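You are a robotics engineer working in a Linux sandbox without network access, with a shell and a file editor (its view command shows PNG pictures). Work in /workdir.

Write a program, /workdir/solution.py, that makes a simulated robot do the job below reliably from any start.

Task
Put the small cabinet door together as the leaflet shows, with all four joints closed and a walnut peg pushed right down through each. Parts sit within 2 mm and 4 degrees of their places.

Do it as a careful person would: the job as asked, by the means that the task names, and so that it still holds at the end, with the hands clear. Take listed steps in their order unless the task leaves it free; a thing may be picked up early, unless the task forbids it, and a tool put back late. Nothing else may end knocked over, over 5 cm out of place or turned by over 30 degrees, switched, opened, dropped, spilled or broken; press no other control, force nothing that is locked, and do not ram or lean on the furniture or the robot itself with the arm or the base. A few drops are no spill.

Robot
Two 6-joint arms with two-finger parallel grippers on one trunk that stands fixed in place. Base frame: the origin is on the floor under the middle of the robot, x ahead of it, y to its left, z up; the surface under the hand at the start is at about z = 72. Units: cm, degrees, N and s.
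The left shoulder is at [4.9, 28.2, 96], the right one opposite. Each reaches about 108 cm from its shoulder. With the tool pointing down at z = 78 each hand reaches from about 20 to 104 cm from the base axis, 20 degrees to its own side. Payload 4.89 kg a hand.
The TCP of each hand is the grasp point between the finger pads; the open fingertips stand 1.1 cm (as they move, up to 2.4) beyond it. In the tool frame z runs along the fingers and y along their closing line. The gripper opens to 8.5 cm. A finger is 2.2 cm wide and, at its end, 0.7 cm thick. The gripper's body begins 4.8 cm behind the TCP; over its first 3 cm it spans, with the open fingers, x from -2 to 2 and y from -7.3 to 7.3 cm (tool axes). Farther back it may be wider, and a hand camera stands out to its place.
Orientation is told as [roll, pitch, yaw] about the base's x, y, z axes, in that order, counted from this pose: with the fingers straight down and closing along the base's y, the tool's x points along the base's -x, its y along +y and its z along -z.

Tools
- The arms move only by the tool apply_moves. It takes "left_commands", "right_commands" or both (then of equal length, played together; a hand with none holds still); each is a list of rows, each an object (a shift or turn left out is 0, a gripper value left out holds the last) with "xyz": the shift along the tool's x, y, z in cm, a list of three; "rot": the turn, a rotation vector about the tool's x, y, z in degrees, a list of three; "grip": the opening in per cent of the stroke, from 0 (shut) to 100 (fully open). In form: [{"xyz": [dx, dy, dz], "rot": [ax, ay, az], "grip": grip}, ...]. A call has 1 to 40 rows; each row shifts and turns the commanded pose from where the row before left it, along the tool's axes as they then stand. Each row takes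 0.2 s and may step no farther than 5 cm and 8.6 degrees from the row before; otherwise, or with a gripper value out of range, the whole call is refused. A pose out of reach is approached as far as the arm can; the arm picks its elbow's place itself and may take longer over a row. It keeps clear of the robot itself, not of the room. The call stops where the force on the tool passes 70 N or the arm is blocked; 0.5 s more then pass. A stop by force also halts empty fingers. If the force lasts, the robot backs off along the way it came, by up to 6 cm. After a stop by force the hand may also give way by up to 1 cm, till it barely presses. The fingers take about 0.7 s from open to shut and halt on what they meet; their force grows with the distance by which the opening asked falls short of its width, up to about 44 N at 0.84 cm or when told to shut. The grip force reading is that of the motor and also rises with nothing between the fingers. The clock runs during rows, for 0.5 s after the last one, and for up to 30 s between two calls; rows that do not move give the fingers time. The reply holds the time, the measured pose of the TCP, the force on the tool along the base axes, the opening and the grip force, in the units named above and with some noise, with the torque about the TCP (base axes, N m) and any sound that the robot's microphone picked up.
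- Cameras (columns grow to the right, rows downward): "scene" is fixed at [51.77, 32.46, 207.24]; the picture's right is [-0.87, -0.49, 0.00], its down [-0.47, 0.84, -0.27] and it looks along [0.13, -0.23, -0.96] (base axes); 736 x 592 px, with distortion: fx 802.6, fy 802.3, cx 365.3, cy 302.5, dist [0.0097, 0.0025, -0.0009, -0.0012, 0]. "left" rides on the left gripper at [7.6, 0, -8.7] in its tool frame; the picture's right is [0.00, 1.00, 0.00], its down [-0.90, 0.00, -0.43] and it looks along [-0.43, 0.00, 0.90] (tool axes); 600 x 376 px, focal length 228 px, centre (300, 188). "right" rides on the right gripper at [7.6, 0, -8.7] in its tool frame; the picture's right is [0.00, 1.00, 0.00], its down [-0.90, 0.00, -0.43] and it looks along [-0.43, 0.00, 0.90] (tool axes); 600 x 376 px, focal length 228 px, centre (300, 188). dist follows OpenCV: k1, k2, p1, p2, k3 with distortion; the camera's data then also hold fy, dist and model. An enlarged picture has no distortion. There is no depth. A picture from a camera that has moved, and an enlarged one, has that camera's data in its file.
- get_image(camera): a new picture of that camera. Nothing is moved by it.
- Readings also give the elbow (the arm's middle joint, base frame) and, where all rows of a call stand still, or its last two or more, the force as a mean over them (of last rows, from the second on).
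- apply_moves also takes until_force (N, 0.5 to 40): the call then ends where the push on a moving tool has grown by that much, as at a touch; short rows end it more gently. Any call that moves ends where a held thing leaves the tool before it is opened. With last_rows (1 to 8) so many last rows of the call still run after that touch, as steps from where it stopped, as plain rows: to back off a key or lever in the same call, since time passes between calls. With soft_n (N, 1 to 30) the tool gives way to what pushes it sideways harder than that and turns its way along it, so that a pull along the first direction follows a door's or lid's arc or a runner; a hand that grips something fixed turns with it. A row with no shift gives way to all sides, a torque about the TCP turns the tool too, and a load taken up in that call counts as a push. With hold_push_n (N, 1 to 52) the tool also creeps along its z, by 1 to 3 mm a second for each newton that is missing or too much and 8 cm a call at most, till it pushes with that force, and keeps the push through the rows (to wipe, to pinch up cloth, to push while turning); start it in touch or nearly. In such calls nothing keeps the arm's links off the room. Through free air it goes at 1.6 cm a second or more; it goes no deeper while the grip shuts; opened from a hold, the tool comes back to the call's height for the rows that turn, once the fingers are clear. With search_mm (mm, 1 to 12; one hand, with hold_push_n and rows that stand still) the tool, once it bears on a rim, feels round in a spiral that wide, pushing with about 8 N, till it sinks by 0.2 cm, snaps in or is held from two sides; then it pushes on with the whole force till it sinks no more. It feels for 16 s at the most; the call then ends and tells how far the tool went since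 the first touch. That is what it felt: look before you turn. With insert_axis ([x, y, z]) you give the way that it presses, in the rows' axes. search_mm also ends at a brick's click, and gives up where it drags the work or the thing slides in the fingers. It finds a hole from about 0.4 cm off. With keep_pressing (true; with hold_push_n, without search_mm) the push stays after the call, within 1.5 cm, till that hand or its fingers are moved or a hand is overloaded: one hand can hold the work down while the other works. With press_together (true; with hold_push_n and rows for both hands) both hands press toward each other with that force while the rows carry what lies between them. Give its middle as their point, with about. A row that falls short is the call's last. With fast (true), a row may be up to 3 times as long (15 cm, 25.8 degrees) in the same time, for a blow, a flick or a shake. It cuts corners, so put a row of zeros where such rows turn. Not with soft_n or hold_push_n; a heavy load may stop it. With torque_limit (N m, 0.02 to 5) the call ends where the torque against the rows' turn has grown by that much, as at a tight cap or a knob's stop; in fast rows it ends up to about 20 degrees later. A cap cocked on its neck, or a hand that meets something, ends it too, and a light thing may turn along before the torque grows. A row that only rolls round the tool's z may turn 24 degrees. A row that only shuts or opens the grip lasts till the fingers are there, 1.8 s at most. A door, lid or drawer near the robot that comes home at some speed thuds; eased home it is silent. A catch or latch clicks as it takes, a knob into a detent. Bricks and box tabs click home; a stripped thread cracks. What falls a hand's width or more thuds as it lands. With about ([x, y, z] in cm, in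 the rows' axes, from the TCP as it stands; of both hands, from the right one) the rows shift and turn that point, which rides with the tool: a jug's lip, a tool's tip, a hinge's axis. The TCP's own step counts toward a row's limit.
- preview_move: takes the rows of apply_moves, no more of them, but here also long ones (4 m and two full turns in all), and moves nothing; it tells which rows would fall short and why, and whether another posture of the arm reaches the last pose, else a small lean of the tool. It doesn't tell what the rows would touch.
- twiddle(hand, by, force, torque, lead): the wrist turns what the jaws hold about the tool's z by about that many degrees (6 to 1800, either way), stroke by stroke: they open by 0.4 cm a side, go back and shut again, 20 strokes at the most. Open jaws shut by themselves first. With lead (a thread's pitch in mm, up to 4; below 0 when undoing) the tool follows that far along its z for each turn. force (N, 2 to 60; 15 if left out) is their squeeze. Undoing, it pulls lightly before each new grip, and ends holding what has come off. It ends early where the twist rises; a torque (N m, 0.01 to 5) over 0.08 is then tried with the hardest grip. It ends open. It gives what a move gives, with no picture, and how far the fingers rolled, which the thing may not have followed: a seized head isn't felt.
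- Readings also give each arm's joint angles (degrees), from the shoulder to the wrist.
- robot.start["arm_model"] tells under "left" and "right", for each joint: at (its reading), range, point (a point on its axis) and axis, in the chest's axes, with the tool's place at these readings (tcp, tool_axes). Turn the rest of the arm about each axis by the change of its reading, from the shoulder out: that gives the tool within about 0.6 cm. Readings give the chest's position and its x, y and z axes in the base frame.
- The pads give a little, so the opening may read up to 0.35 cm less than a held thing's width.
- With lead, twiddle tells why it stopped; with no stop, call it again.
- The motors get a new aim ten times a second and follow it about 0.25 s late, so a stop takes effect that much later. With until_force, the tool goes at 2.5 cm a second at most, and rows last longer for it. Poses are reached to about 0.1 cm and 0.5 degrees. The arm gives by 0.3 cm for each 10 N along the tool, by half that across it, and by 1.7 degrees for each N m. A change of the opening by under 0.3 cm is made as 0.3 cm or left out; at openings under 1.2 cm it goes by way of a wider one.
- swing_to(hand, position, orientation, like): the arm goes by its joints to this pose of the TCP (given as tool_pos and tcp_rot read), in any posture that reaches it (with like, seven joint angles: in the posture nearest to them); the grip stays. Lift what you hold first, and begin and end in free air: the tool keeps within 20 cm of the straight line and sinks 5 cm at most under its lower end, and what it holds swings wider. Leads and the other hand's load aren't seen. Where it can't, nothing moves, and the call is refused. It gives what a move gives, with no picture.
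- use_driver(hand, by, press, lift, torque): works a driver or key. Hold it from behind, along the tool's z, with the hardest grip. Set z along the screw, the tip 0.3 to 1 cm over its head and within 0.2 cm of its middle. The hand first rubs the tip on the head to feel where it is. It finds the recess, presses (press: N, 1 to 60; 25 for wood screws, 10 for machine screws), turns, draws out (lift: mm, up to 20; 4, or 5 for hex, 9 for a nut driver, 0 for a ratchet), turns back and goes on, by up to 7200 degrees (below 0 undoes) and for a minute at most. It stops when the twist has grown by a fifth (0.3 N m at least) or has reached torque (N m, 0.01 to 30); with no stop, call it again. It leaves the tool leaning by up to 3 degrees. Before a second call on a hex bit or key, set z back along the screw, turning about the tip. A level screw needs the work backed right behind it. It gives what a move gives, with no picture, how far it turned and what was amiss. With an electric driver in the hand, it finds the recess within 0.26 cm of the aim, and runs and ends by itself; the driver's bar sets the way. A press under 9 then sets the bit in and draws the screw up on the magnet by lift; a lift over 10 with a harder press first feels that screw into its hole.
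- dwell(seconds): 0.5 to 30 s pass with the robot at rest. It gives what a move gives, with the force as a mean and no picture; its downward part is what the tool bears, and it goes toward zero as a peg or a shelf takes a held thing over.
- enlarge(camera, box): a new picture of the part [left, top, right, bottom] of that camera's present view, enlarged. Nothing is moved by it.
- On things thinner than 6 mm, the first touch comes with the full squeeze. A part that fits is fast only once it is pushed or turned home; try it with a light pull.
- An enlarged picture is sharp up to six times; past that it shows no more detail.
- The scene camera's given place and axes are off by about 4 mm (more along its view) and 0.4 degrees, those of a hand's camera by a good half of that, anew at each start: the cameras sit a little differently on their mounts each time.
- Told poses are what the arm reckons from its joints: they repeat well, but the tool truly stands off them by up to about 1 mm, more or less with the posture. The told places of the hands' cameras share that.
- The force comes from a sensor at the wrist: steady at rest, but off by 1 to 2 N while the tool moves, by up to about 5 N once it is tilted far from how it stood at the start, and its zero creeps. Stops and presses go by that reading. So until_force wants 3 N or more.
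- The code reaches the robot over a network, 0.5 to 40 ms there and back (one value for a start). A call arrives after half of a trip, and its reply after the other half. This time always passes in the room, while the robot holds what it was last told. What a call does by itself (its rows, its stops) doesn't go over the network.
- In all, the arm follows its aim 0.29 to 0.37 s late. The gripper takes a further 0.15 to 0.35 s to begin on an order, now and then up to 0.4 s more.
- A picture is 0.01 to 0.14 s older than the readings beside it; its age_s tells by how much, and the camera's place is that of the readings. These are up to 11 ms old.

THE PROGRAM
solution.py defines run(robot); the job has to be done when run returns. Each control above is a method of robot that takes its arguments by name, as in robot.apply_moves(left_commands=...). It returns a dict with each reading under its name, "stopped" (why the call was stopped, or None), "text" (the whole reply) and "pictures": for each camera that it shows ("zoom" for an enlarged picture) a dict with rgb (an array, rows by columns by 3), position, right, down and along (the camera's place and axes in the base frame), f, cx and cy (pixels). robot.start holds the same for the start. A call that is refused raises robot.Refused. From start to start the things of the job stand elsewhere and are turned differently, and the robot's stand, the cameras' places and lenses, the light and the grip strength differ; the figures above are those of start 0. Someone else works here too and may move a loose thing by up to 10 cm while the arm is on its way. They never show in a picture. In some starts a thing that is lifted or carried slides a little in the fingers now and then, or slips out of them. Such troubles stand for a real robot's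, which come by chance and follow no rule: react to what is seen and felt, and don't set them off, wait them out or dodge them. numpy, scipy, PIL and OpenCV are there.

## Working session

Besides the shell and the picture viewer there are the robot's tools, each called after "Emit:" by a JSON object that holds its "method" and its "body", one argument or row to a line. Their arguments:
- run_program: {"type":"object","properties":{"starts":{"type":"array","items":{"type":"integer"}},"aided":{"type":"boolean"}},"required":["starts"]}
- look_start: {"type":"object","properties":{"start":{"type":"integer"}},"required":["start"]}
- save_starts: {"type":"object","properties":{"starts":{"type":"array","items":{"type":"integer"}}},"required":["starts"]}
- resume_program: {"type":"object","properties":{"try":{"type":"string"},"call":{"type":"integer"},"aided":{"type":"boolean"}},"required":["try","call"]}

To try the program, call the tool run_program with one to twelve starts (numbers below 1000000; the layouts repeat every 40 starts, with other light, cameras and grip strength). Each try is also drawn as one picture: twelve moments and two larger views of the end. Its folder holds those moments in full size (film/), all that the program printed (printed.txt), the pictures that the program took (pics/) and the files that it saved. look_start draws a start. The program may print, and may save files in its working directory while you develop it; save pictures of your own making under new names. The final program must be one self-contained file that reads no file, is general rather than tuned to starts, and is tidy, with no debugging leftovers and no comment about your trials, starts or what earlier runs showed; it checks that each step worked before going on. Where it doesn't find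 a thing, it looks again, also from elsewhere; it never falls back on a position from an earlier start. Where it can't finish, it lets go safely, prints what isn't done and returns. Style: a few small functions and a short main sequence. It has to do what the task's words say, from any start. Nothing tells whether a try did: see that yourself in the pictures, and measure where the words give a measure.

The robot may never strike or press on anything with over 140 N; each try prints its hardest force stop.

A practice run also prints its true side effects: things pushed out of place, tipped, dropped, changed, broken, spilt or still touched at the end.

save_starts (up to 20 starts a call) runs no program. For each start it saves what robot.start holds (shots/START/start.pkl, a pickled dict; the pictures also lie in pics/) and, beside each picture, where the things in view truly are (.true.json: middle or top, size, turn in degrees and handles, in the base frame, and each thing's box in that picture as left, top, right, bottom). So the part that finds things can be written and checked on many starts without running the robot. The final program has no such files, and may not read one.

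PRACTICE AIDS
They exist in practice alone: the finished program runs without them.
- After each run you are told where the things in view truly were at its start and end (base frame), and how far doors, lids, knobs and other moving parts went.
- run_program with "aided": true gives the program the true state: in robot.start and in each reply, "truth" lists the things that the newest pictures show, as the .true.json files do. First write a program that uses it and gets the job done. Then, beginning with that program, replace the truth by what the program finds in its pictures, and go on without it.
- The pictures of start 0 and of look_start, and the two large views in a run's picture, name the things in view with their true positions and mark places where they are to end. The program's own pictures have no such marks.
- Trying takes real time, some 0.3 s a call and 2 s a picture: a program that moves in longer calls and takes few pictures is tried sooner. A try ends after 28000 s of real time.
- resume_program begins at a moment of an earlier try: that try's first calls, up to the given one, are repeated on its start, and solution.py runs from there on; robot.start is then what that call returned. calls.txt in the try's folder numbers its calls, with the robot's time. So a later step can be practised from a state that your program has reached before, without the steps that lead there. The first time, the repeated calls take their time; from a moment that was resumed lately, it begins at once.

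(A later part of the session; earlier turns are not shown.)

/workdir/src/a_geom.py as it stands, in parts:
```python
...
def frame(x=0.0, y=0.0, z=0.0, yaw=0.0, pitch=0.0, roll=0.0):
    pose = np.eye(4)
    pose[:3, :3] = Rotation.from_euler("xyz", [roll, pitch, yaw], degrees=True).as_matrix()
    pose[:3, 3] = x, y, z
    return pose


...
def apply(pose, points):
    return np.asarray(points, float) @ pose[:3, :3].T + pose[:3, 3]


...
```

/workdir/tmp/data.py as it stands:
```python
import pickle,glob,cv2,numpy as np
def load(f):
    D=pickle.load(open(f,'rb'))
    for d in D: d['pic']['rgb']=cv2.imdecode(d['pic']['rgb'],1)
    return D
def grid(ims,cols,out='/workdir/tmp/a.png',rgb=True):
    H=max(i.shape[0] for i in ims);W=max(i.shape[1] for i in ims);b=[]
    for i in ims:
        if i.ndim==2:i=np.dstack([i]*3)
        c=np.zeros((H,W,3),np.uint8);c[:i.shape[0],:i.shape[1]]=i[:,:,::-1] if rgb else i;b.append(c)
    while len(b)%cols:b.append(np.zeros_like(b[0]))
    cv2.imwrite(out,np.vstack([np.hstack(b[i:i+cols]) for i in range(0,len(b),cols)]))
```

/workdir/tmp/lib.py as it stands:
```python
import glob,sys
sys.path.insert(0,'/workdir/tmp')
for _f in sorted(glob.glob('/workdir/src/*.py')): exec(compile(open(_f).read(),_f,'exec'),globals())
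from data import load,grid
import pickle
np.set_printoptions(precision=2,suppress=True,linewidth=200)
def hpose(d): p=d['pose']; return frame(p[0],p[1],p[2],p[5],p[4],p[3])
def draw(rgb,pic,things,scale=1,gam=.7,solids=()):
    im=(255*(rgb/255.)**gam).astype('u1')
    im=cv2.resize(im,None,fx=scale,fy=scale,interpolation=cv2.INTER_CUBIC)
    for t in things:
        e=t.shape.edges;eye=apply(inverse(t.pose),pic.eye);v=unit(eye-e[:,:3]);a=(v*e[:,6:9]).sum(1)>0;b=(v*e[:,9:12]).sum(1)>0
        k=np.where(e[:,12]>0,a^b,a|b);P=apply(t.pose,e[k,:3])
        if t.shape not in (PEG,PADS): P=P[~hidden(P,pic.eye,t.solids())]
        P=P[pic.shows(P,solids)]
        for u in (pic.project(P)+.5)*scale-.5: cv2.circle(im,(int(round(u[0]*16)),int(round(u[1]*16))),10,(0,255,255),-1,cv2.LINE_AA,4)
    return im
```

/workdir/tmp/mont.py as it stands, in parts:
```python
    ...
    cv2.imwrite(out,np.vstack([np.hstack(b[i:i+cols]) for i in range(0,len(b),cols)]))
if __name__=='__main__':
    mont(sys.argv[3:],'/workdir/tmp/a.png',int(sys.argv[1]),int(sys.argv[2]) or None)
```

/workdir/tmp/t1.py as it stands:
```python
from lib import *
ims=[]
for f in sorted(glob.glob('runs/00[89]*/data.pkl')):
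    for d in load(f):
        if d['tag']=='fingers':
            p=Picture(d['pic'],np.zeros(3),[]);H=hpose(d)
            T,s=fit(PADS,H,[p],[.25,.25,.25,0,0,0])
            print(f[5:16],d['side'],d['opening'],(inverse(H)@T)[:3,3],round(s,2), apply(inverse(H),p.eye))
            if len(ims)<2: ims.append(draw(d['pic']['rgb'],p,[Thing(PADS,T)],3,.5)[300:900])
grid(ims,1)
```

```bash
cd /workdir; cat tmp/base2.py tmp/collect.py tmp/meas.py; nproc; free -g
```

```text
import numpy as np, cv2, pickle
from scipy.spatial.transform import Rotation as Rot
np.set_printoptions(precision=2,suppress=True,linewidth=200)
DOWN=np.diag([-1.,1.,-1.])
def axes(pose): return Rot.from_euler('xyz',pose[3:],degrees=True).as_matrix()@DOWN
def wrap(a): return (a+180)%360-180
class Hand:
    last=None
    def __init__(s,robot,side):
        s.robot=robot;s.side=side;Hand.last=robot.start
        s.base=np.array([6,42 if side=='left' else -42])
    def get(s,k): return np.array(Hand.last[s.side+'_'+k],float)
    def unwrap(s,p):
        p=np.array(p,float); d=p[:2]-s.base; az=np.degrees(np.arctan2(d[1],d[0]))+(1 if s.side=='left' else -1)*np.degrees(np.arcsin(13.4/np.linalg.norm(d)))
        p[5]=az+wrap(p[5]-az); return p
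    @property
    def pose(s): return s.unwrap(np.r_[s.get('tool_pos'),s.get('tcp_rot')])
    def call(s,rows,**kw):
        Hand.last=s.robot.apply_moves(**{s.side+'_commands':rows},**kw)
        if Hand.last['stopped']: print('   STOP',Hand.last['stopped'])
        if 'reach' in Hand.last['text']: print('   REACH',[l for l in Hand.last['text'].split('\n') if 'reach' in l])
        return Hand.last
    def move(s,*way,step=4.5,grip=None,**kw):
        a=s.pose;P=[a]
        for b in way:
            b=s.unwrap(b);a=P[-1]
            n=int(max(1,np.ceil(np.linalg.norm(b[:3]-a[:3])/step),np.ceil(np.linalg.norm(b[3:]-a[3:])/7.5)))
            P+=[a+(b-a)*(i+1)/n for i in range(n)]
        rows=[{'xyz':(axes(a).T@(b-a)[:3]).tolist(),'rot':Rot.from_matrix(axes(a).T@axes(b)).as_rotvec(degrees=True).tolist()} for a,b in zip(P,P[1:])]
        if grip is not None: rows[0]['grip']=min(100,grip/8.5*100)
        for i in range(0,len(rows),40): s.call(rows[i:i+40],**kw)
    def by(s,d,**kw): s.move(s.pose+np.r_[d,np.zeros(6-len(d))],**kw)
    def exact(s,p,n=2):
        for i in range(n):
            s.move(p)
    def grip(s,w): s.call([{'grip':min(100,w/8.5*100)}])
    def show(s,t=''): print(t,'t=%.1f'%Hand.last['time'],s.pose,'F',s.get('ft_force'),'open',s.get('opening'),s.get('gripper_force'))
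import numpy as np, cv2, pickle
from scipy.spatial.transform import Rotation as Rot
np.set_printoptions(precision=2,suppress=True,linewidth=200)
DOWN=np.diag([-1.,1.,-1.])
def axes(pose): return Rot.from_euler('xyz',pose[3:],degrees=True).as_matrix()@DOWN
def wrap(a): return (a+180)%360-180
class Hand:
    last=None
    def __init__(s,robot,side):
        s.robot=robot;s.side=side;Hand.last=robot.start
        s.base=np.array([6,42 if side=='left' else -42])
    def get(s,k): return np.array(Hand.last[s.side+'_'+k],float)
    def unwrap(s,p):
        p=np.array(p,float); d=p[:2]-s.base; az=np.degrees(np.arctan2(d[1],d[0]))+(1 if s.side=='left' else -1)*np.degrees(np.arcsin(13.4/np.linalg.norm(d)))
        p[5]=az+wrap(p[5]-az); return p
    @property
    def pose(s): return s.unwrap(np.r_[s.get('tool_pos'),s.get('tcp_rot')])
    def call(s,rows,**kw):
        Hand.last=s.robot.apply_moves(**{s.side+'_commands':rows},**kw)
        if Hand.last['stopped']: print('   STOP',Hand.last['stopped'])
        if 'reach' in Hand.last['text']: print('   REACH',[l for l in Hand.last['text'].split('\n') if 'reach' in l])
        return Hand.last
    def move(s,*way,step=4.5,grip=None,**kw):
        a=s.pose;P=[a]
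        for b in way:
            b=s.unwrap(b);a=P[-1]
            n=int(max(1,np.ceil(np.linalg.norm(b[:3]-a[:3])/step),np.ceil(np.linalg.norm(b[3:]-a[3:])/7.5)))
            P+=[a+(b-a)*(i+1)/n for i in range(n)]
        rows=[{'xyz':(axes(a).T@(b-a)[:3]).tolist(),'rot':Rot.from_matrix(axes(a).T@axes(b)).as_rotvec(degrees=True).tolist()} for a,b in zip(P,P[1:])]
        if grip is not None: rows[0]['grip']=min(100,grip/8.5*100)
        for i in range(0,len(rows),40): s.call(rows[i:i+40],**kw)
    def by(s,d,**kw): s.move(s.pose+np.r_[d,np.zeros(6-len(d))],**kw)
    def exact(s,p,n=2):
        for i in range(n):
            s.move(p)
    def grip(s,w): s.call([{'grip':min(100,w/8.5*100)}])
    def show(s,t=''): print(t,'t=%.1f'%Hand.last['time'],s.pose,'F',s.get('ft_force'),'open',s.get('opening'),s.get('gripper_force'))
CAMP=np.array([7.6,0,-8.7]); CAMR=np.array([[0,1,0],[-.9026,0,-.4305],[-.4305,0,.9026]])
def stretch(H,pose):
    A=axes(pose);z=A[:,2];W=pose[:3]-24.2*z-np.r_[H.base,96]
    az=np.arctan2(W[1],W[0])+np.sign(H.base[1])*np.arcsin(13.4/np.hypot(*W[:2]))
    n=np.array([-np.sin(az),np.cos(az),0]);a=np.cross(z,n);a/=np.linalg.norm(a)
    return np.sqrt(np.sum((W-10*a)**2)-13.4**2)
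def view(H,target,yaw,pitch,row,dist):
    A=axes(np.array([0,0,0,0,pitch,yaw]));ray=CAMR[2]+CAMR[1]*(row-188)/228.; ray/=np.linalg.norm(ray)
    return np.r_[np.array(target)-A@(ray*dist+CAMP),0,pitch,yaw]
def run(robot):
    R=Hand(robot,'right');L=Hand(robot,'left');D=[];T={}
    def snap(H,tag,box=None):
        r=robot.enlarge(camera=H.side,box=box) if box else robot.get_image(camera=H.side)
        p=dict(list(r['pictures'].values())[0]);p['rgb']=cv2.imencode('.png',p['rgb'])[1]
        for o in r['truth']:T[(o['name'],tuple(o['centre']))]=o
        D.append(dict(tag=tag,side=H.side,pose=H.pose,opening=H.get('opening'),pic=p,truth=r['truth']))
    for H,s in((L,1),(R,-1)): H.move([58,17*s,110,0,0,0]); 
    for H,s in((L,1),(R,-1)):
        snap(H,'survey',[120,0,480,226]); snap(H,'fingers',[180,150,420,300])
        H.move([78,17*s,110,0,-15,0]); snap(H,'survey',[120,0,480,226]); H.move([76,42*s,110,0,-10,0]); snap(H,'survey',[120,0,480,226]); H.move([44,46*s,105,0,0,0])
    rng=np.random.default_rng(int(robot.start['left_tool_pos'][0]*100))
    things=[o for o in T.values() if 'leaflet' not in o['name']]
    for H in (L,R):
        for o in [o for o in things if 'block' not in o['name']]:
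            if (o['centre'][1]>3)!=(H is L): continue
            for pitch,row in((0,125),(0,190),(-15,190),(-30,200)):
                p=view(H,o['centre'],rng.uniform(-30,30),pitch,row,21)
                if stretch(H,p)<80: break
            H.move(np.r_[min(H.pose[0],78),H.pose[1],max(H.pose[2],86),0,0,H.pose[5]],np.r_[min(p[0],78),p[1],max(p[2],86),0,0,p[5]],p)
            snap(H,('hover',o['name'],o['centre']),[150,row-94,450,row+94])
            if 'rail' in o['name'] or 'walnut' in o['name']:
                for k in ((0,180) if 'rail' in o['name'] else (rng.uniform(0,360),)):
                    a=np.radians(o['yaw']+k); p=np.r_[o['centre'][0]-10*np.cos(a)+5,o['centre'][1]-10*np.sin(a),80,0,0,0]
                    if stretch(H,p)<80 and p[0]<90:
                        H.move(p); d=(np.array(o['centre'])-p[:3]-axes(p)@CAMP)@axes(p)@CAMR.T; u,v=d[:2]/d[2]*228+[300,188]
                        u=int(np.clip(u,100,500));v=int(np.clip(v,63,313))
                        snap(H,('side',o['name'],o['centre']),[u-100,v-63,u+100,v+63])
        H.move(np.r_[min(H.pose[0],78),H.pose[1],90,0,0,0],[44,46*np.sign(H.base[1]),105,0,0,0])
    pickle.dump(D,open('data.pkl','wb'))
import cv2,json,numpy as np,sys
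def load(f):
    c=json.load(open(f+'.json'))
    for k in('position','right','down','along'):c[k]=np.array(c[k])
    c['rgb']=cv2.imread(f+'.png')[:,:,::-1].copy();return c
def ray(c,u,v): return c['along']+c['right']*(u-c['cx'])/c['f']+c['down']*(v-c['cy'])/c['f']
def ortho(c,origin,ex,ey,w,h,ppc=100,gam=.6):
    X,Y=np.meshgrid(np.arange(int(w*ppc))/ppc-w/2,np.arange(int(h*ppc))/ppc-h/2)
    P=np.array(origin)+X[...,None]*np.array(ex)+Y[...,None]*np.array(ey)-c['position']
    z=P@c['along'];u=c['f']*(P@c['right'])/z+c['cx']-.5;v=c['f']*(P@c['down'])/z+c['cy']-.5
    im=cv2.remap(c['rgb'],u.astype('f4'),v.astype('f4'),cv2.INTER_CUBIC)
    im=(255*(im/255.)**gam).astype('u1')[:,:,::-1].copy()
    return im
2
               total        used        free      shared  buff/cache   available
Mem:               3           0           3           0           0           3
Swap:              0           0           0
```

```bash
cd /workdir; rm -f tmp/a.png; python3 tmp/t1.py
```

```text
008_start0/ left 8.52 [ 0.65  0.34 -0.31] 0.5 [-7.55  0.1   8.78]
008_start0/ right 8.52 [0.05 0.1  0.4 ] 0.49 [-7.66  0.01  8.61]
008_start10 left 8.5 [ 0.17  0.1  -0.03] 0.59 [-7.56  0.13  8.76]
008_start10 right 8.5 [-0.31  0.02 -0.17] 0.73 [-7.69  0.02  8.62]
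008_start17 left 8.51 [-0.17  0.23  0.21] 0.61 [-7.63  0.07  8.79]
008_start17 right 8.51 [-0.1  -0.05  0.04] 0.6 [-7.64 -0.01  8.65]
008_start21 left 8.51 [0.09 0.2  0.25] 0.49 [-7.55  0.11  8.78]
008_start21 right 8.51 [0.05 0.09 0.17] 0.39 [-7.62  0.01  8.62]
008_start5/ left 8.53 [-0.15  0.22  0.35] 0.57 [-7.46  0.03  8.75]
008_start5/ right 8.53 [-0.16  0.09  0.14] 0.53 [-7.59  0.07  8.64]
008_start7/ left 8.52 [ 0.08 -0.15  0.1 ] 0.6 [-7.48 -0.01  8.75]
008_start7/ right 8.52 [ 0.01 -0.1  -0.22] 0.63 [-7.58  0.07  8.64]
009_start1/ left 8.53 [-0.13  0.18  0.03] 0.59 [-7.5   0.07  8.76]
009_start1/ right 8.53 [0.49 0.31 0.35] 0.36 [-7.62  0.06  8.65]
009_start12 left 8.5 [ 0.15 -0.08 -0.15] 0.44 [-7.62 -0.07  8.74]
009_start12 right 8.5 [ 0.16 -0.14  0.15] 0.39 [-7.52 -0.01  8.67]
009_start16 left 8.51 [ 0.07  0.18 -0.13] 0.65 [-7.55 -0.11  8.79]
009_start16 right 8.51 [0.2  0.03 0.25] 0.6 [-7.48  0.05  8.62]
009_start18 left 8.52 [ 0.22 -0.25  0.32] 0.66 [-7.65 -0.05  8.76]
009_start18 right 8.52 [ 0.04  0.03 -0.2 ] 0.43 [-7.51 -0.07  8.63]
009_start2/ left 8.5 [-0.26 -0.32  0.68] 0.57 [-7.52 -0.06  8.75]
009_start2/ right 8.5 [-0.03  0.07 -0.24] 0.51 [-7.54  0.04  8.63]
009_start22 left 8.53 [ 0.12  0.05 -0.18] 0.65 [-7.58 -0.1   8.78]
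009_start22 right 8.53 [ 0.01  0.09 -0.29] 0.67 [-7.52 -0.01  8.62]
009_start23 left 8.52 [-0.04  0.15  0.21] 0.64 [-7.52  0.08  8.77]
009_start23 right 8.52 [ 0.01 -0.05 -0.19] 0.58 [-7.58  0.03  8.61]
009_start26 left 8.51 [-0.01  0.13 -0.02] 0.53 [-7.54  0.15  8.77]
009_start26 right 8.51 [ 0.04  0.15 -0.13] 0.57 [-7.66  0.01  8.6 ]
009_start27 left 8.51 [-0.35  0.16  0.52] 0.57 [-7.56  0.14  8.78]
009_start27 right 8.51 [-0.16  0.17  0.19] 0.57 [-7.66  0.01  8.63]
009_start3/ left 8.51 [ 0.11 -0.17 -0.04] 0.51 [-7.49 -0.05  8.75]
009_start3/ right 8.51 [-0.13  0.16 -0.23] 0.7 [-7.55  0.08  8.63]
009_start8/ left 8.5 [-0.05 -0.1  -0.16] 0.67 [-7.55  0.09  8.77]
009_start8/ right 8.5 [ 0.17  0.01 -0.26] 0.61 [-7.62  0.04  8.64]
009_start9/ left 8.5 [0.41 0.43 0.21] 0.51 [-7.53  0.07  8.77]
009_start9/ right 8.5 [ 0.19  0.23 -0.33] 0.64 [-7.65  0.03  8.63]
```

View /workdir/start0/pics/000_scene.png

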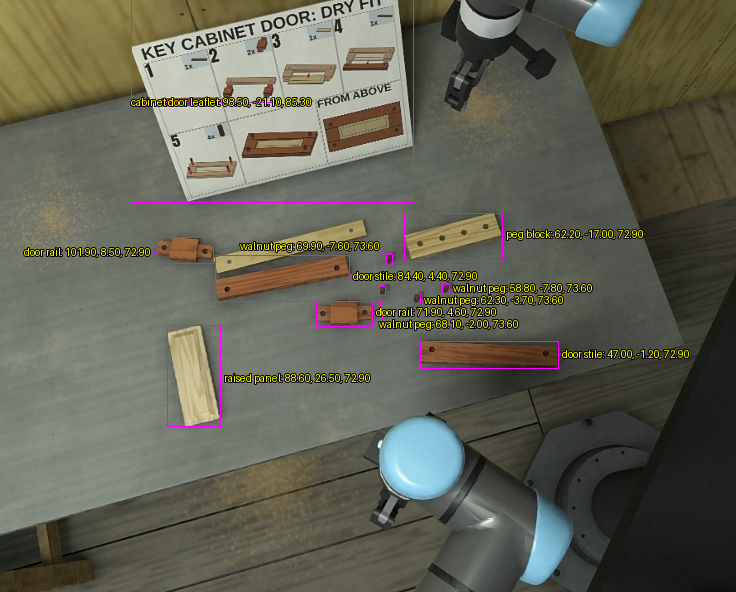

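View /workdir/tmp/a.png

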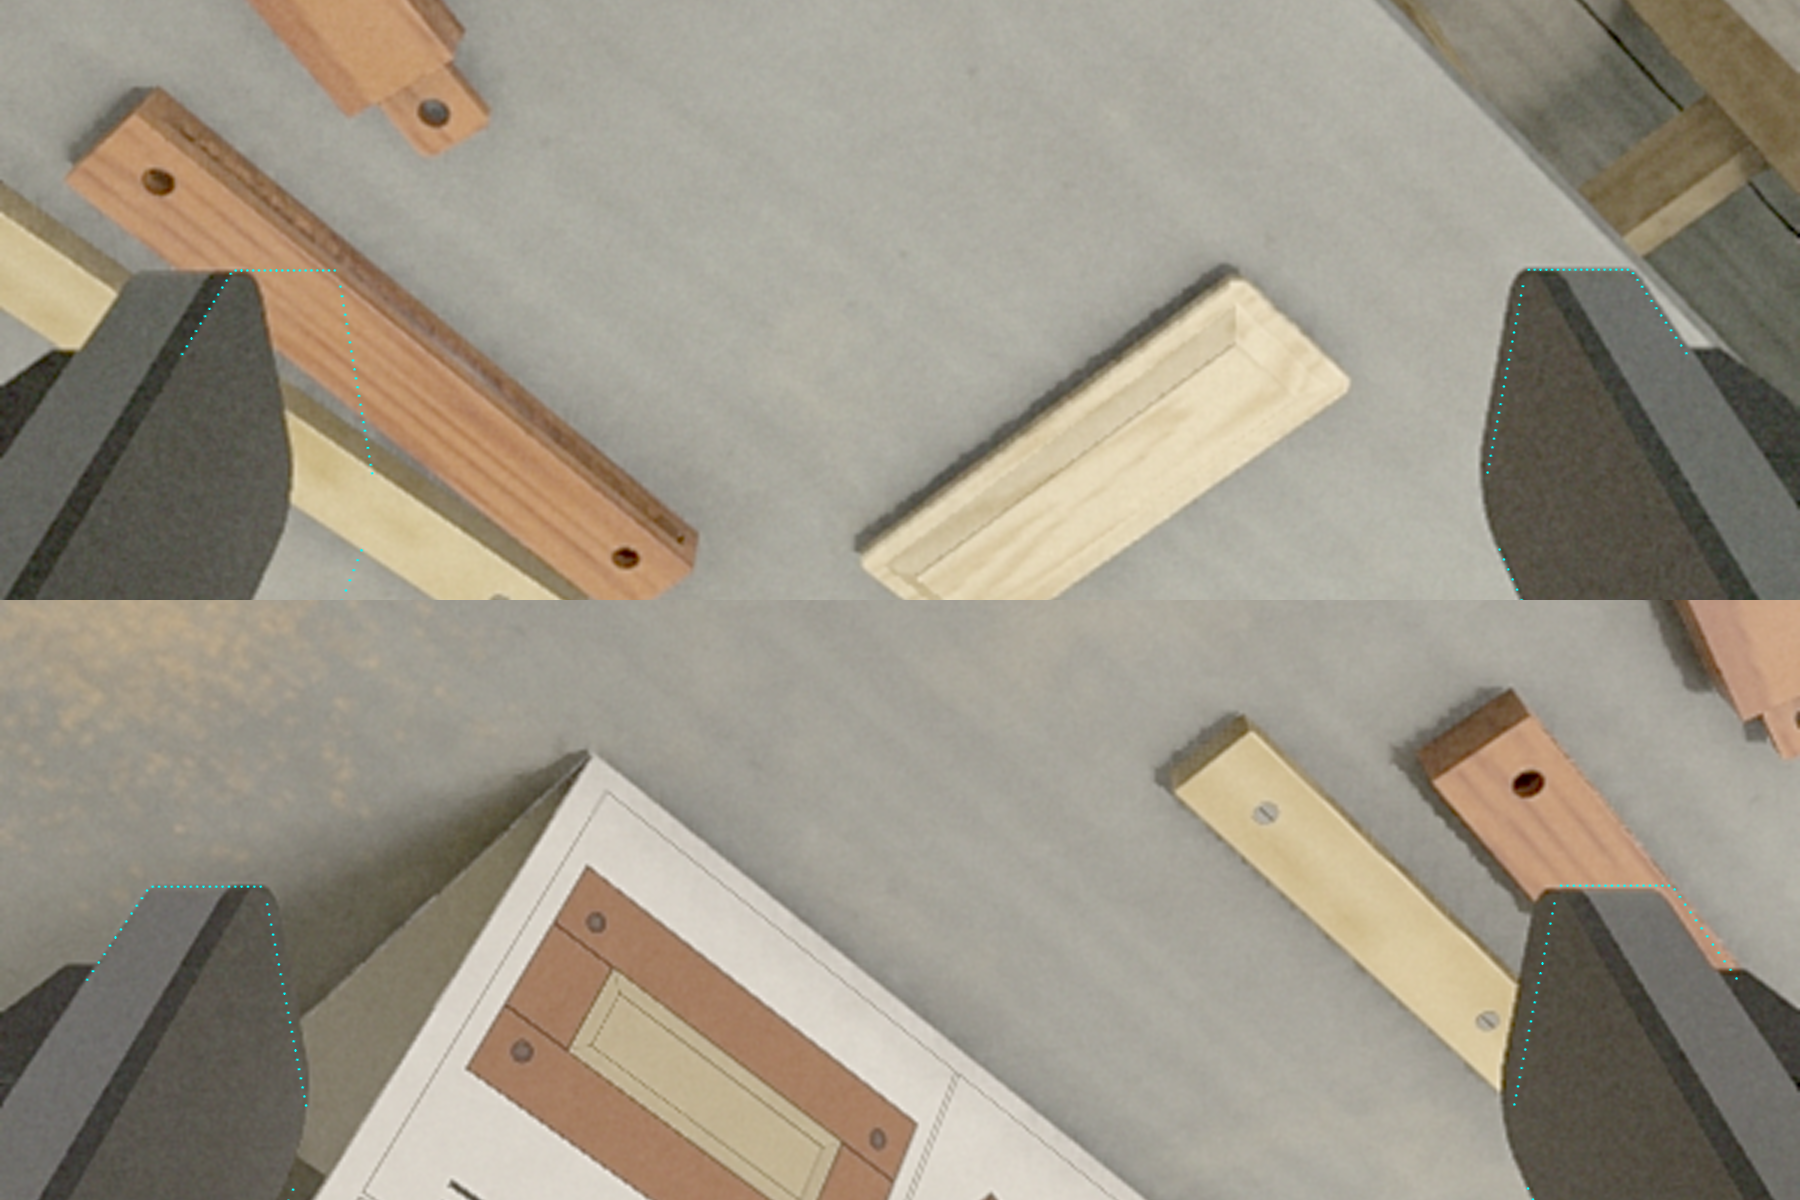

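```bash
cd /workdir; ls shots/0 shots/0/pics; cat shots/0/pics/*scene*.true.json | head -c 1500; echo; cat tmp/list.py; cat tmp/mos.py
```

```text
shots/0:
pics
start.pkl

shots/0/pics:
000_left.json
000_left.png
000_left.true.json
000_right.json
000_right.png
000_right.true.json
000_scene.json
000_scene.png
000_scene.true.json
{"time_s": 0.0, "things": [{"name": "door stile", "centre": [84.4, 4.4, 72.9], "size": [23.0, 3.4, 1.8], "yaw": -139.0, "tilt": 0, "foot_top_z": [72.0, 73.8], "box": [215, 255, 349, 301]}, {"name": "door rail", "centre": [101.9, 8.5, 72.9], "size": [3.8, 9.6, 1.8], "yaw": -65.0, "tilt": 0, "foot_top_z": [72.0, 73.8], "box": [157, 237, 213, 263]}, {"name": "door rail", "centre": [71.9, 4.6, 72.9], "size": [3.8, 9.6, 1.8], "yaw": 121.0, "tilt": 0, "foot_top_z": [72.0, 73.8], "box": [316, 301, 372, 326]}, {"name": "raised panel", "centre": [88.6, 26.5, 72.9], "size": [16.5, 5.8, 1.8], "yaw": -46.0, "tilt": 0, "foot_top_z": [72.0, 73.8], "box": [167, 325, 220, 426]}, {"name": "door stile", "centre": [47.0, -1.2, 72.9], "size": [23.0, 3.4, 1.8], "yaw": 28.0, "tilt": 0, "foot_top_z": [72.0, 73.8], "box": [420, 341, 558, 368]}, {"name": "walnut peg", "centre": [69.9, -7.6, 73.6], "size": [1.0, 1.0, 3.2], "yaw": -68.0, "tilt": 0, "foot_top_z": [72.0, 75.2], "box": [386, 254, 392, 265]}, {"name": "walnut peg", "centre": [68.1, -2.0, 73.6], "size": [1.0, 1.0, 3.2], "yaw": -141.0, "tilt": 0, "foot_top_z": [72.0, 75.2], "box": [379, 286, 385, 295]}, {"name": "walnut peg", "centre": [58.8, -7.8, 73.6], "size": [1.0, 1.0, 3.2], "yaw": 1.0, "tilt": 0, "foot_top_z": [72.0, 75.2], "box": [442, 284, 449, 293]}, {"name": "walnut peg", "centre": [62.3, -3.7, 73.6], "size": [1.0, 1.0, 3.2], "yaw": -121.0, "tilt": 0, "foot_top_z": [72.0, 75.2], "box": [413, 293, 420,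 303]}, {"name": "peg block", "
import json,pickle,numpy as np,cv2,glob
ims=[]
for s in range(30):
    d=pickle.load(open(f'shots/{s}/start.pkl','rb'))
    T={}
    for c in ['scene','left','right']:
        for o in json.load(open(f'shots/{s}/pics/000_{c}.true.json'))['things']:
            T[(o['name'],tuple(o['centre']))]=o
    sh={'door stile':'S','door rail':'R','raised panel':'P','walnut peg':'p','peg block':'B','cabinet door leaflet':'L'}
    print(s,' '.join(f"{sh.get(o['name'],o['name'])}({o['centre'][0]:.0f},{o['centre'][1]:.0f}"+(f",z{o['centre'][2]}" if o['centre'][2] not in(72.9,73.6,85.3) else '')+(f",{o['yaw']:.0f}" if o['name']!='walnut peg' else '')+(f",T{o['tilt']}" if o['tilt'] else '')+")" for o in T.values()))
    ims.append(cv2.resize(d['pictures']['scene']['rgb'][:,:,::-1],(490,394),interpolation=cv2.INTER_AREA))
for k in range(2):
    a=ims[4+12*k:4+12*k+12]
    cv2.imwrite(f'tmp/m{k}.png',np.vstack([np.hstack(a[i*4:i*4+4]) for i in range(3)]))
import sys; sys.path.insert(0,'/workdir/tmp')
from data import *
def proj(c,P):
    d=P-c['position']; z=d@c['along']
    return (c['f']*(d@c['right'])/z+c['cx']-.5).astype('f4'),(c['f']*(d@c['down'])/z+c['cy']-.5).astype('f4')
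ims=[];names=set()
for s in (1,2,3,8,9,12,16,18,22,26,27,23):
    D=load(f'/workdir/runs/009_start{s}/data.pkl')
    for d in D:
        for o in d['truth']:names.add(o['name'])
    X,Y=np.meshgrid(np.arange(135,25,-1/3),np.arange(80,-80,-1/3),indexing='ij')
    P=np.dstack([X,Y,X*0+72]);acc=0;w=0
    for d in D:
        if d['tag']!='survey':continue
        u,v=proj(d['pic'],P);m=(u>0)&(u<599)&(v>0)&(v<370)
        acc=acc+cv2.remap(d['pic']['rgb'],u,v,1)*m[...,None].astype('f4');w=w+m
    im=(acc/np.maximum(w,1)[...,None]).astype('u1')
    for x in range(40,135,20): im[int((135-x)*3),::4]=255
    for y in range(-60,80,20): im[::4,int((80-y)*3)]=255
    cv2.putText(im,str(s),(5,20),0,.7,(255,255,0),2)
    ims.append(im)
print(names);grid(ims,4)
```

```bash
cd /workdir; cat > tmp/lay.py <<'EOF'
from lib import *
import json
def truth(s):
    T={}
    for c in ['scene','left','right']:
        for o in json.load(open(f'shots/{s}/pics/000_{c}.true.json'))['things']:
            T[(o['name'],tuple(o['centre']))]=o
    return list(T.values())
if __name__=='__main__':
  ims=[]
  for s in range(30):
    d=pickle.load(open(f'shots/{s}/start.pkl','rb'));c=d['pictures']['scene']
    k=3
    X,Y=np.meshgrid(np.arange(125,30,-1/k),np.arange(65,-62,-1/k),indexing='ij')
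    P=np.dstack([X,Y,X*0+72.9])-np.array(c['position']);z=P@np.array(c['along'])
    u=(c['f']*(P@np.array(c['right']))/z+c['cx']-.5).astype('f4');v=(c['f']*(P@np.array(c['down']))/z+c['cy']-.5).astype('f4')
    im=cv2.remap(c['rgb'],u,v,1);im=(255*(im/255.)**.7).astype('u1')
    for o in truth(s):
        if 'leaflet' in o['name']:continue
        h=np.array(o['size'][:2])/2;p=apply(frame(*o['centre'],o['yaw']),[(a*h[0],b*h[1],0) for a,b in((1,1),(1,-1),(-1,-1),(-1,1))])
        cv2.polylines(im,[np.int32(np.c_[(65-p[:,1])*k,(125-p[:,0])*k]*16)],True,(255,0,255) if 'walnut' in o['name'] else (0,255,255),1,cv2.LINE_AA,4)
    cv2.putText(im,str(s),(5,20),0,.7,(255,0,0),2)
    ims.append(im)
  grid(ims[:15],5,'tmp/m0.png');grid(ims[15:],5,'tmp/m1.png')
EOF
python3 tmp/lay.py
```

```text
(no output)
```

View /workdir/tmp/m0.png

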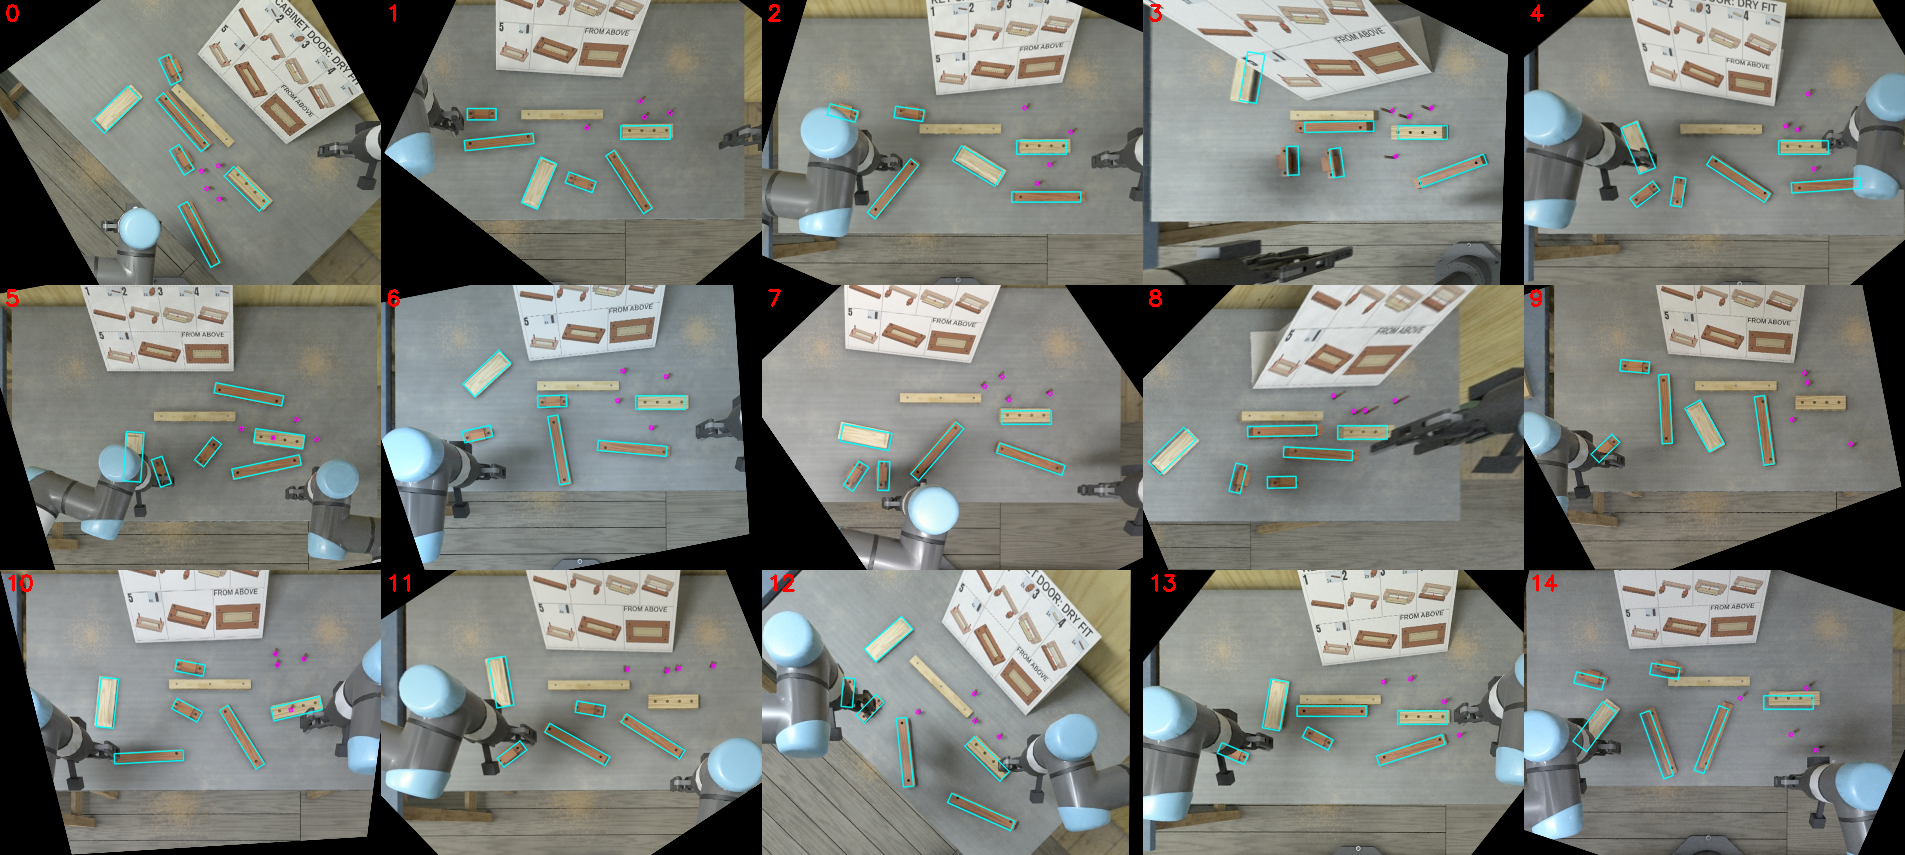

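View /workdir/tmp/m1.png

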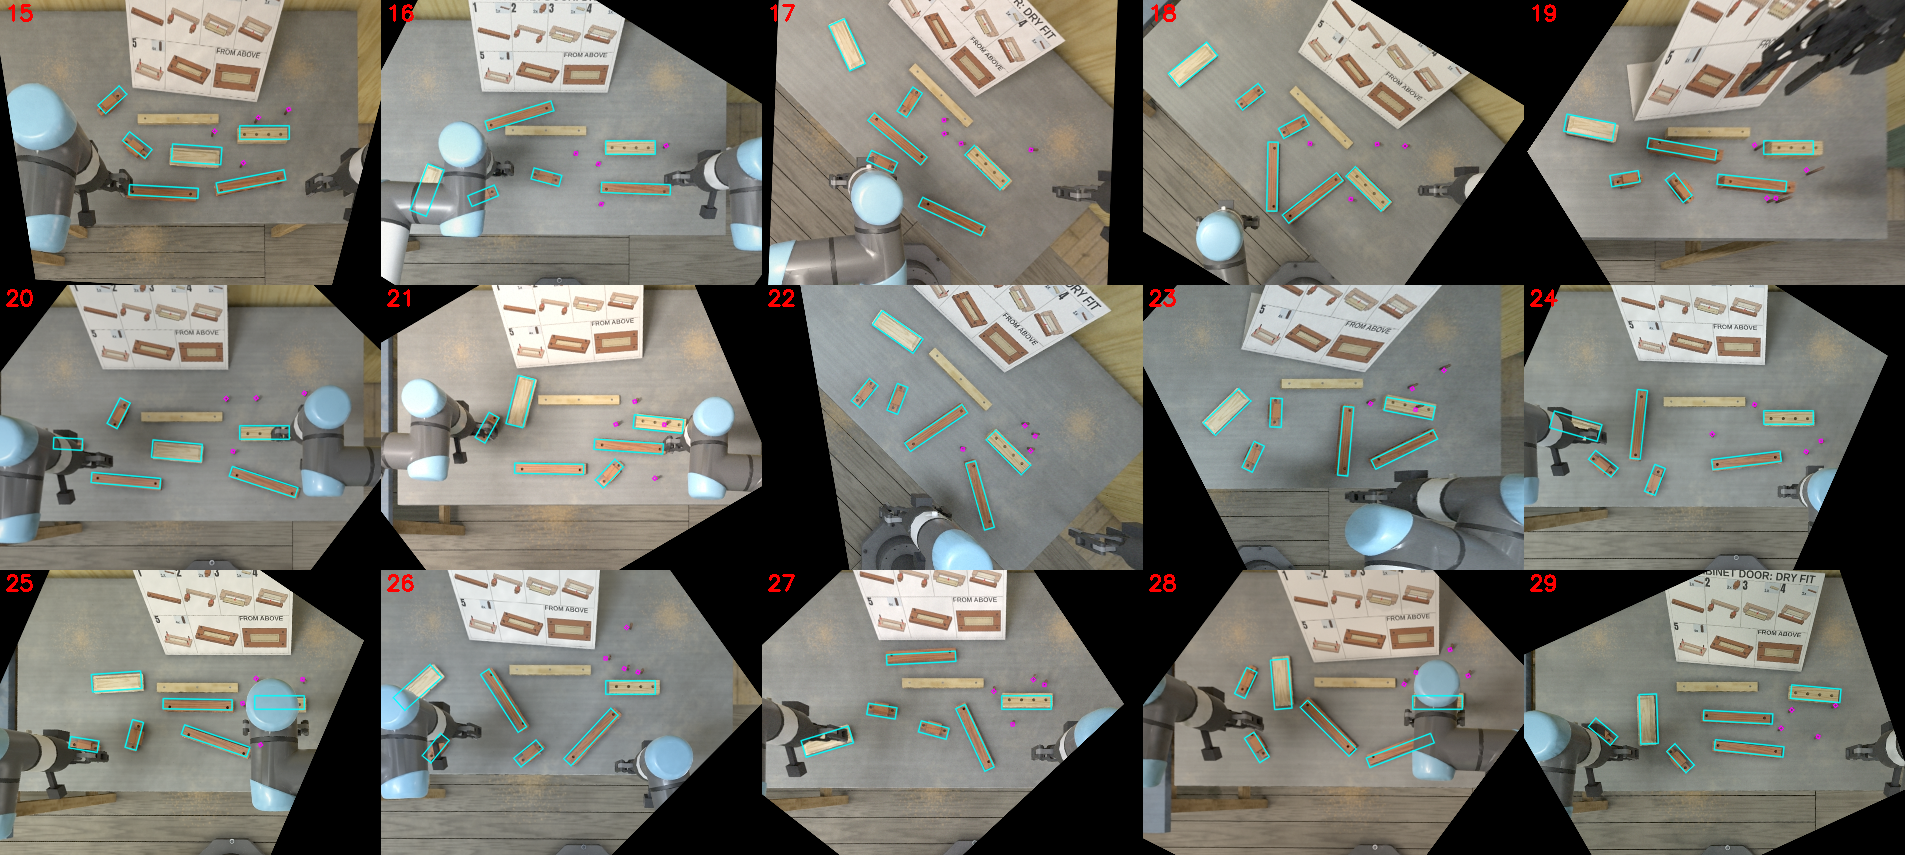

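```bash
cd /workdir; python3 - <<'EOF'
import pickle,json
d=pickle.load(open('shots/0/start.pkl','rb'))
print(d.keys())
for s in ('left','right'):
    m=d['arm_model'][s]
    print(s, json.dumps(m,default=lambda o:o.tolist()))
for s in range(0,30,3):
    d=pickle.load(open(f'shots/{s}/start.pkl','rb'))
    print(s,d['chest position'],d['left_tool_pos'],d['left_tcp_rot'],d['right_tool_pos'],d['right_tcp_rot'],d['arm_model']['left']['joints'][0]['point'] if 'joints' in d['arm_model']['left'] else '')
EOF
```

```text
dict_keys(['stopped', 'text', 'time', 'left_tool_pos', 'left_tcp_rot', 'left_ft_force', 'left_wrist_torque', 'left_opening', 'left_gripper_force', 'left_joint angles', 'left_elbow', 'right_tool_pos', 'right_tcp_rot', 'right_ft_force', 'right_wrist_torque', 'right_opening', 'right_gripper_force', 'right_joint angles', 'right_elbow', 'chest position', 'chest axes', 'pictures', 'arm_model'])
left {"at": [4.59, -3.11, 0.0, 109.18, 106.07, 90.02, 4.59], "range": [[-170.0, 170.0], [-95.0, 112.0], [0.0, 0.0], [2.0, 164.0], [-66.0, 273.0], [-170.0, 170.0], [-175.0, 175.0]], "point": [[6.0, 42.0, 0.0], [4.9, 28.24, 0.0], [4.9, 28.24, 0.0], [3.64, 41.49, 42.44], [41.19, 38.47, 31.59], [40.18, 25.81, 31.59], [50.15, 25.02, 21.59]], "axis": [[0.0, 0.0, -1.0], [0.08, 0.9968, 0.0], [0.0, 0.0, 0.0], [0.08, 0.9968, 0.0], [-0.08, -0.9968, 0.0], [0.9968, -0.08, 0.0001], [-0.0002, -0.0004, 1.0]], "slides": [false, false, false, false, false, false, false], "tcp": [50.15, 25.02, 7.39], "tool_axes": [[-1.0, 0.0, -0.0002], [0.0, 1.0, 0.0004], [0.0002, 0.0004, -1.0]]}
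right {"at": [1.59, 18.89, 0.0, 79.35, 98.23, 90.07, 1.62], "range": [[-170.0, 170.0], [-95.0, 112.0], [0.0, 0.0], [2.0, 164.0], [-66.0, 273.0], [-170.0, 170.0], [-175.0, 175.0]], "point": [[6.0, -42.0, 0.0], [5.62, -28.21, 0.0], [5.62, -28.21, 0.0], [19.73, -40.92, 40.21], [58.51, -39.84, 34.59], [58.16, -27.15, 34.59], [68.15, -26.88, 24.59]], "axis": [[0.0, 0.0, 1.0], [-0.0278, 0.9996, 0.0], [0.0, 0.0, 0.0], [-0.0278, 0.9996, 0.0], [0.0278, -0.9996, 0.0], [-0.9996, -0.0278, 0.0003], [-0.0003, -0.0011, -1.0]], "slides": [false, false, false, false, false, false, false], "tcp": [68.15, -26.9, 10.38], "tool_axes": [[-1.0, 0.0005, 0.0003], [0.0005, 1.0, -0.0011], [-0.0003, -0.0011, -1.0]]}
0 [-0.01, -0.01, 96.0] [50.15, 25.03, 103.39] [0.0, 0.0, 0.0] [68.16, -26.88, 106.39] [-0.1, 0.0, 0.0] 
3 [0.02, 0.03, 96.0] [59.03, 16.76, 99.61] [0.0, 0.1, 0.0] [51.09, -30.55, 98.02] [0.1, -0.1, 0.0] 
6 [-0.0, 0.0, 95.99] [59.18, 23.15, 102.87] [0.0, 0.0, 0.0] [68.14, -33.28, 102.73] [0.0, 0.0, 0.0] 
9 [0.01, 0.01, 96.0] [59.76, 27.8, 100.98] [0.0, 0.0, 0.0] [38.64, -62.09, 102.65] [-0.1, 0.0, -0.1] 
12 [-0.01, 0.01, 96.0] [66.73, 28.59, 102.68] [0.0, -0.1, 0.0] [54.09, -14.69, 96.39] [0.0, 0.0, 0.1] 
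15 [-0.01, -0.01, 96.01] [51.83, 21.4, 106.69] [0.0, 0.0, -0.1] [54.11, -32.19, 98.24] [0.0, 0.1, 0.0] 
18 [-0.01, -0.0, 95.99] [54.88, 34.99, 100.22] [0.0, 0.0, 0.0] [61.97, -18.66, 98.17] [0.0, 0.0, 0.0] 
21 [-0.0, 0.02, 96.0] [68.49, 25.67, 97.2] [-0.1, 0.0, 0.1] [64.3, -32.0, 98.76] [-0.1, 0.0, 0.0] 
24 [-0.01, 0.01, 96.0] [70.08, 31.4, 97.1] [0.2, 0.0, 0.1] [56.92, -24.75, 101.46] [0.0, 0.0, 0.0] 
27 [-0.01, 0.01, 95.99] [64.02, 27.83, 102.33] [0.0, 0.0, 0.0] [59.35, -27.79, 106.24] [0.0, -0.1, 0.0] 
```

```bash
cd /workdir; cat > tmp/t2.py <<'EOF'
from lib import *
ims=[]
for s in (1,3,8,12,22,26):
    D=load(f'runs/009_start{s}/data.pkl');k=0
    for d in D:
        if d['tag'][0]=='side' and 'rail' in d['tag'][1] and k<2: ims.append(cv2.resize(d['pic']['rgb'],(450,282),interpolation=cv2.INTER_AREA));k+=1
grid(ims,4)
EOF
python3 tmp/t2.py
```

```text
(no output)
```

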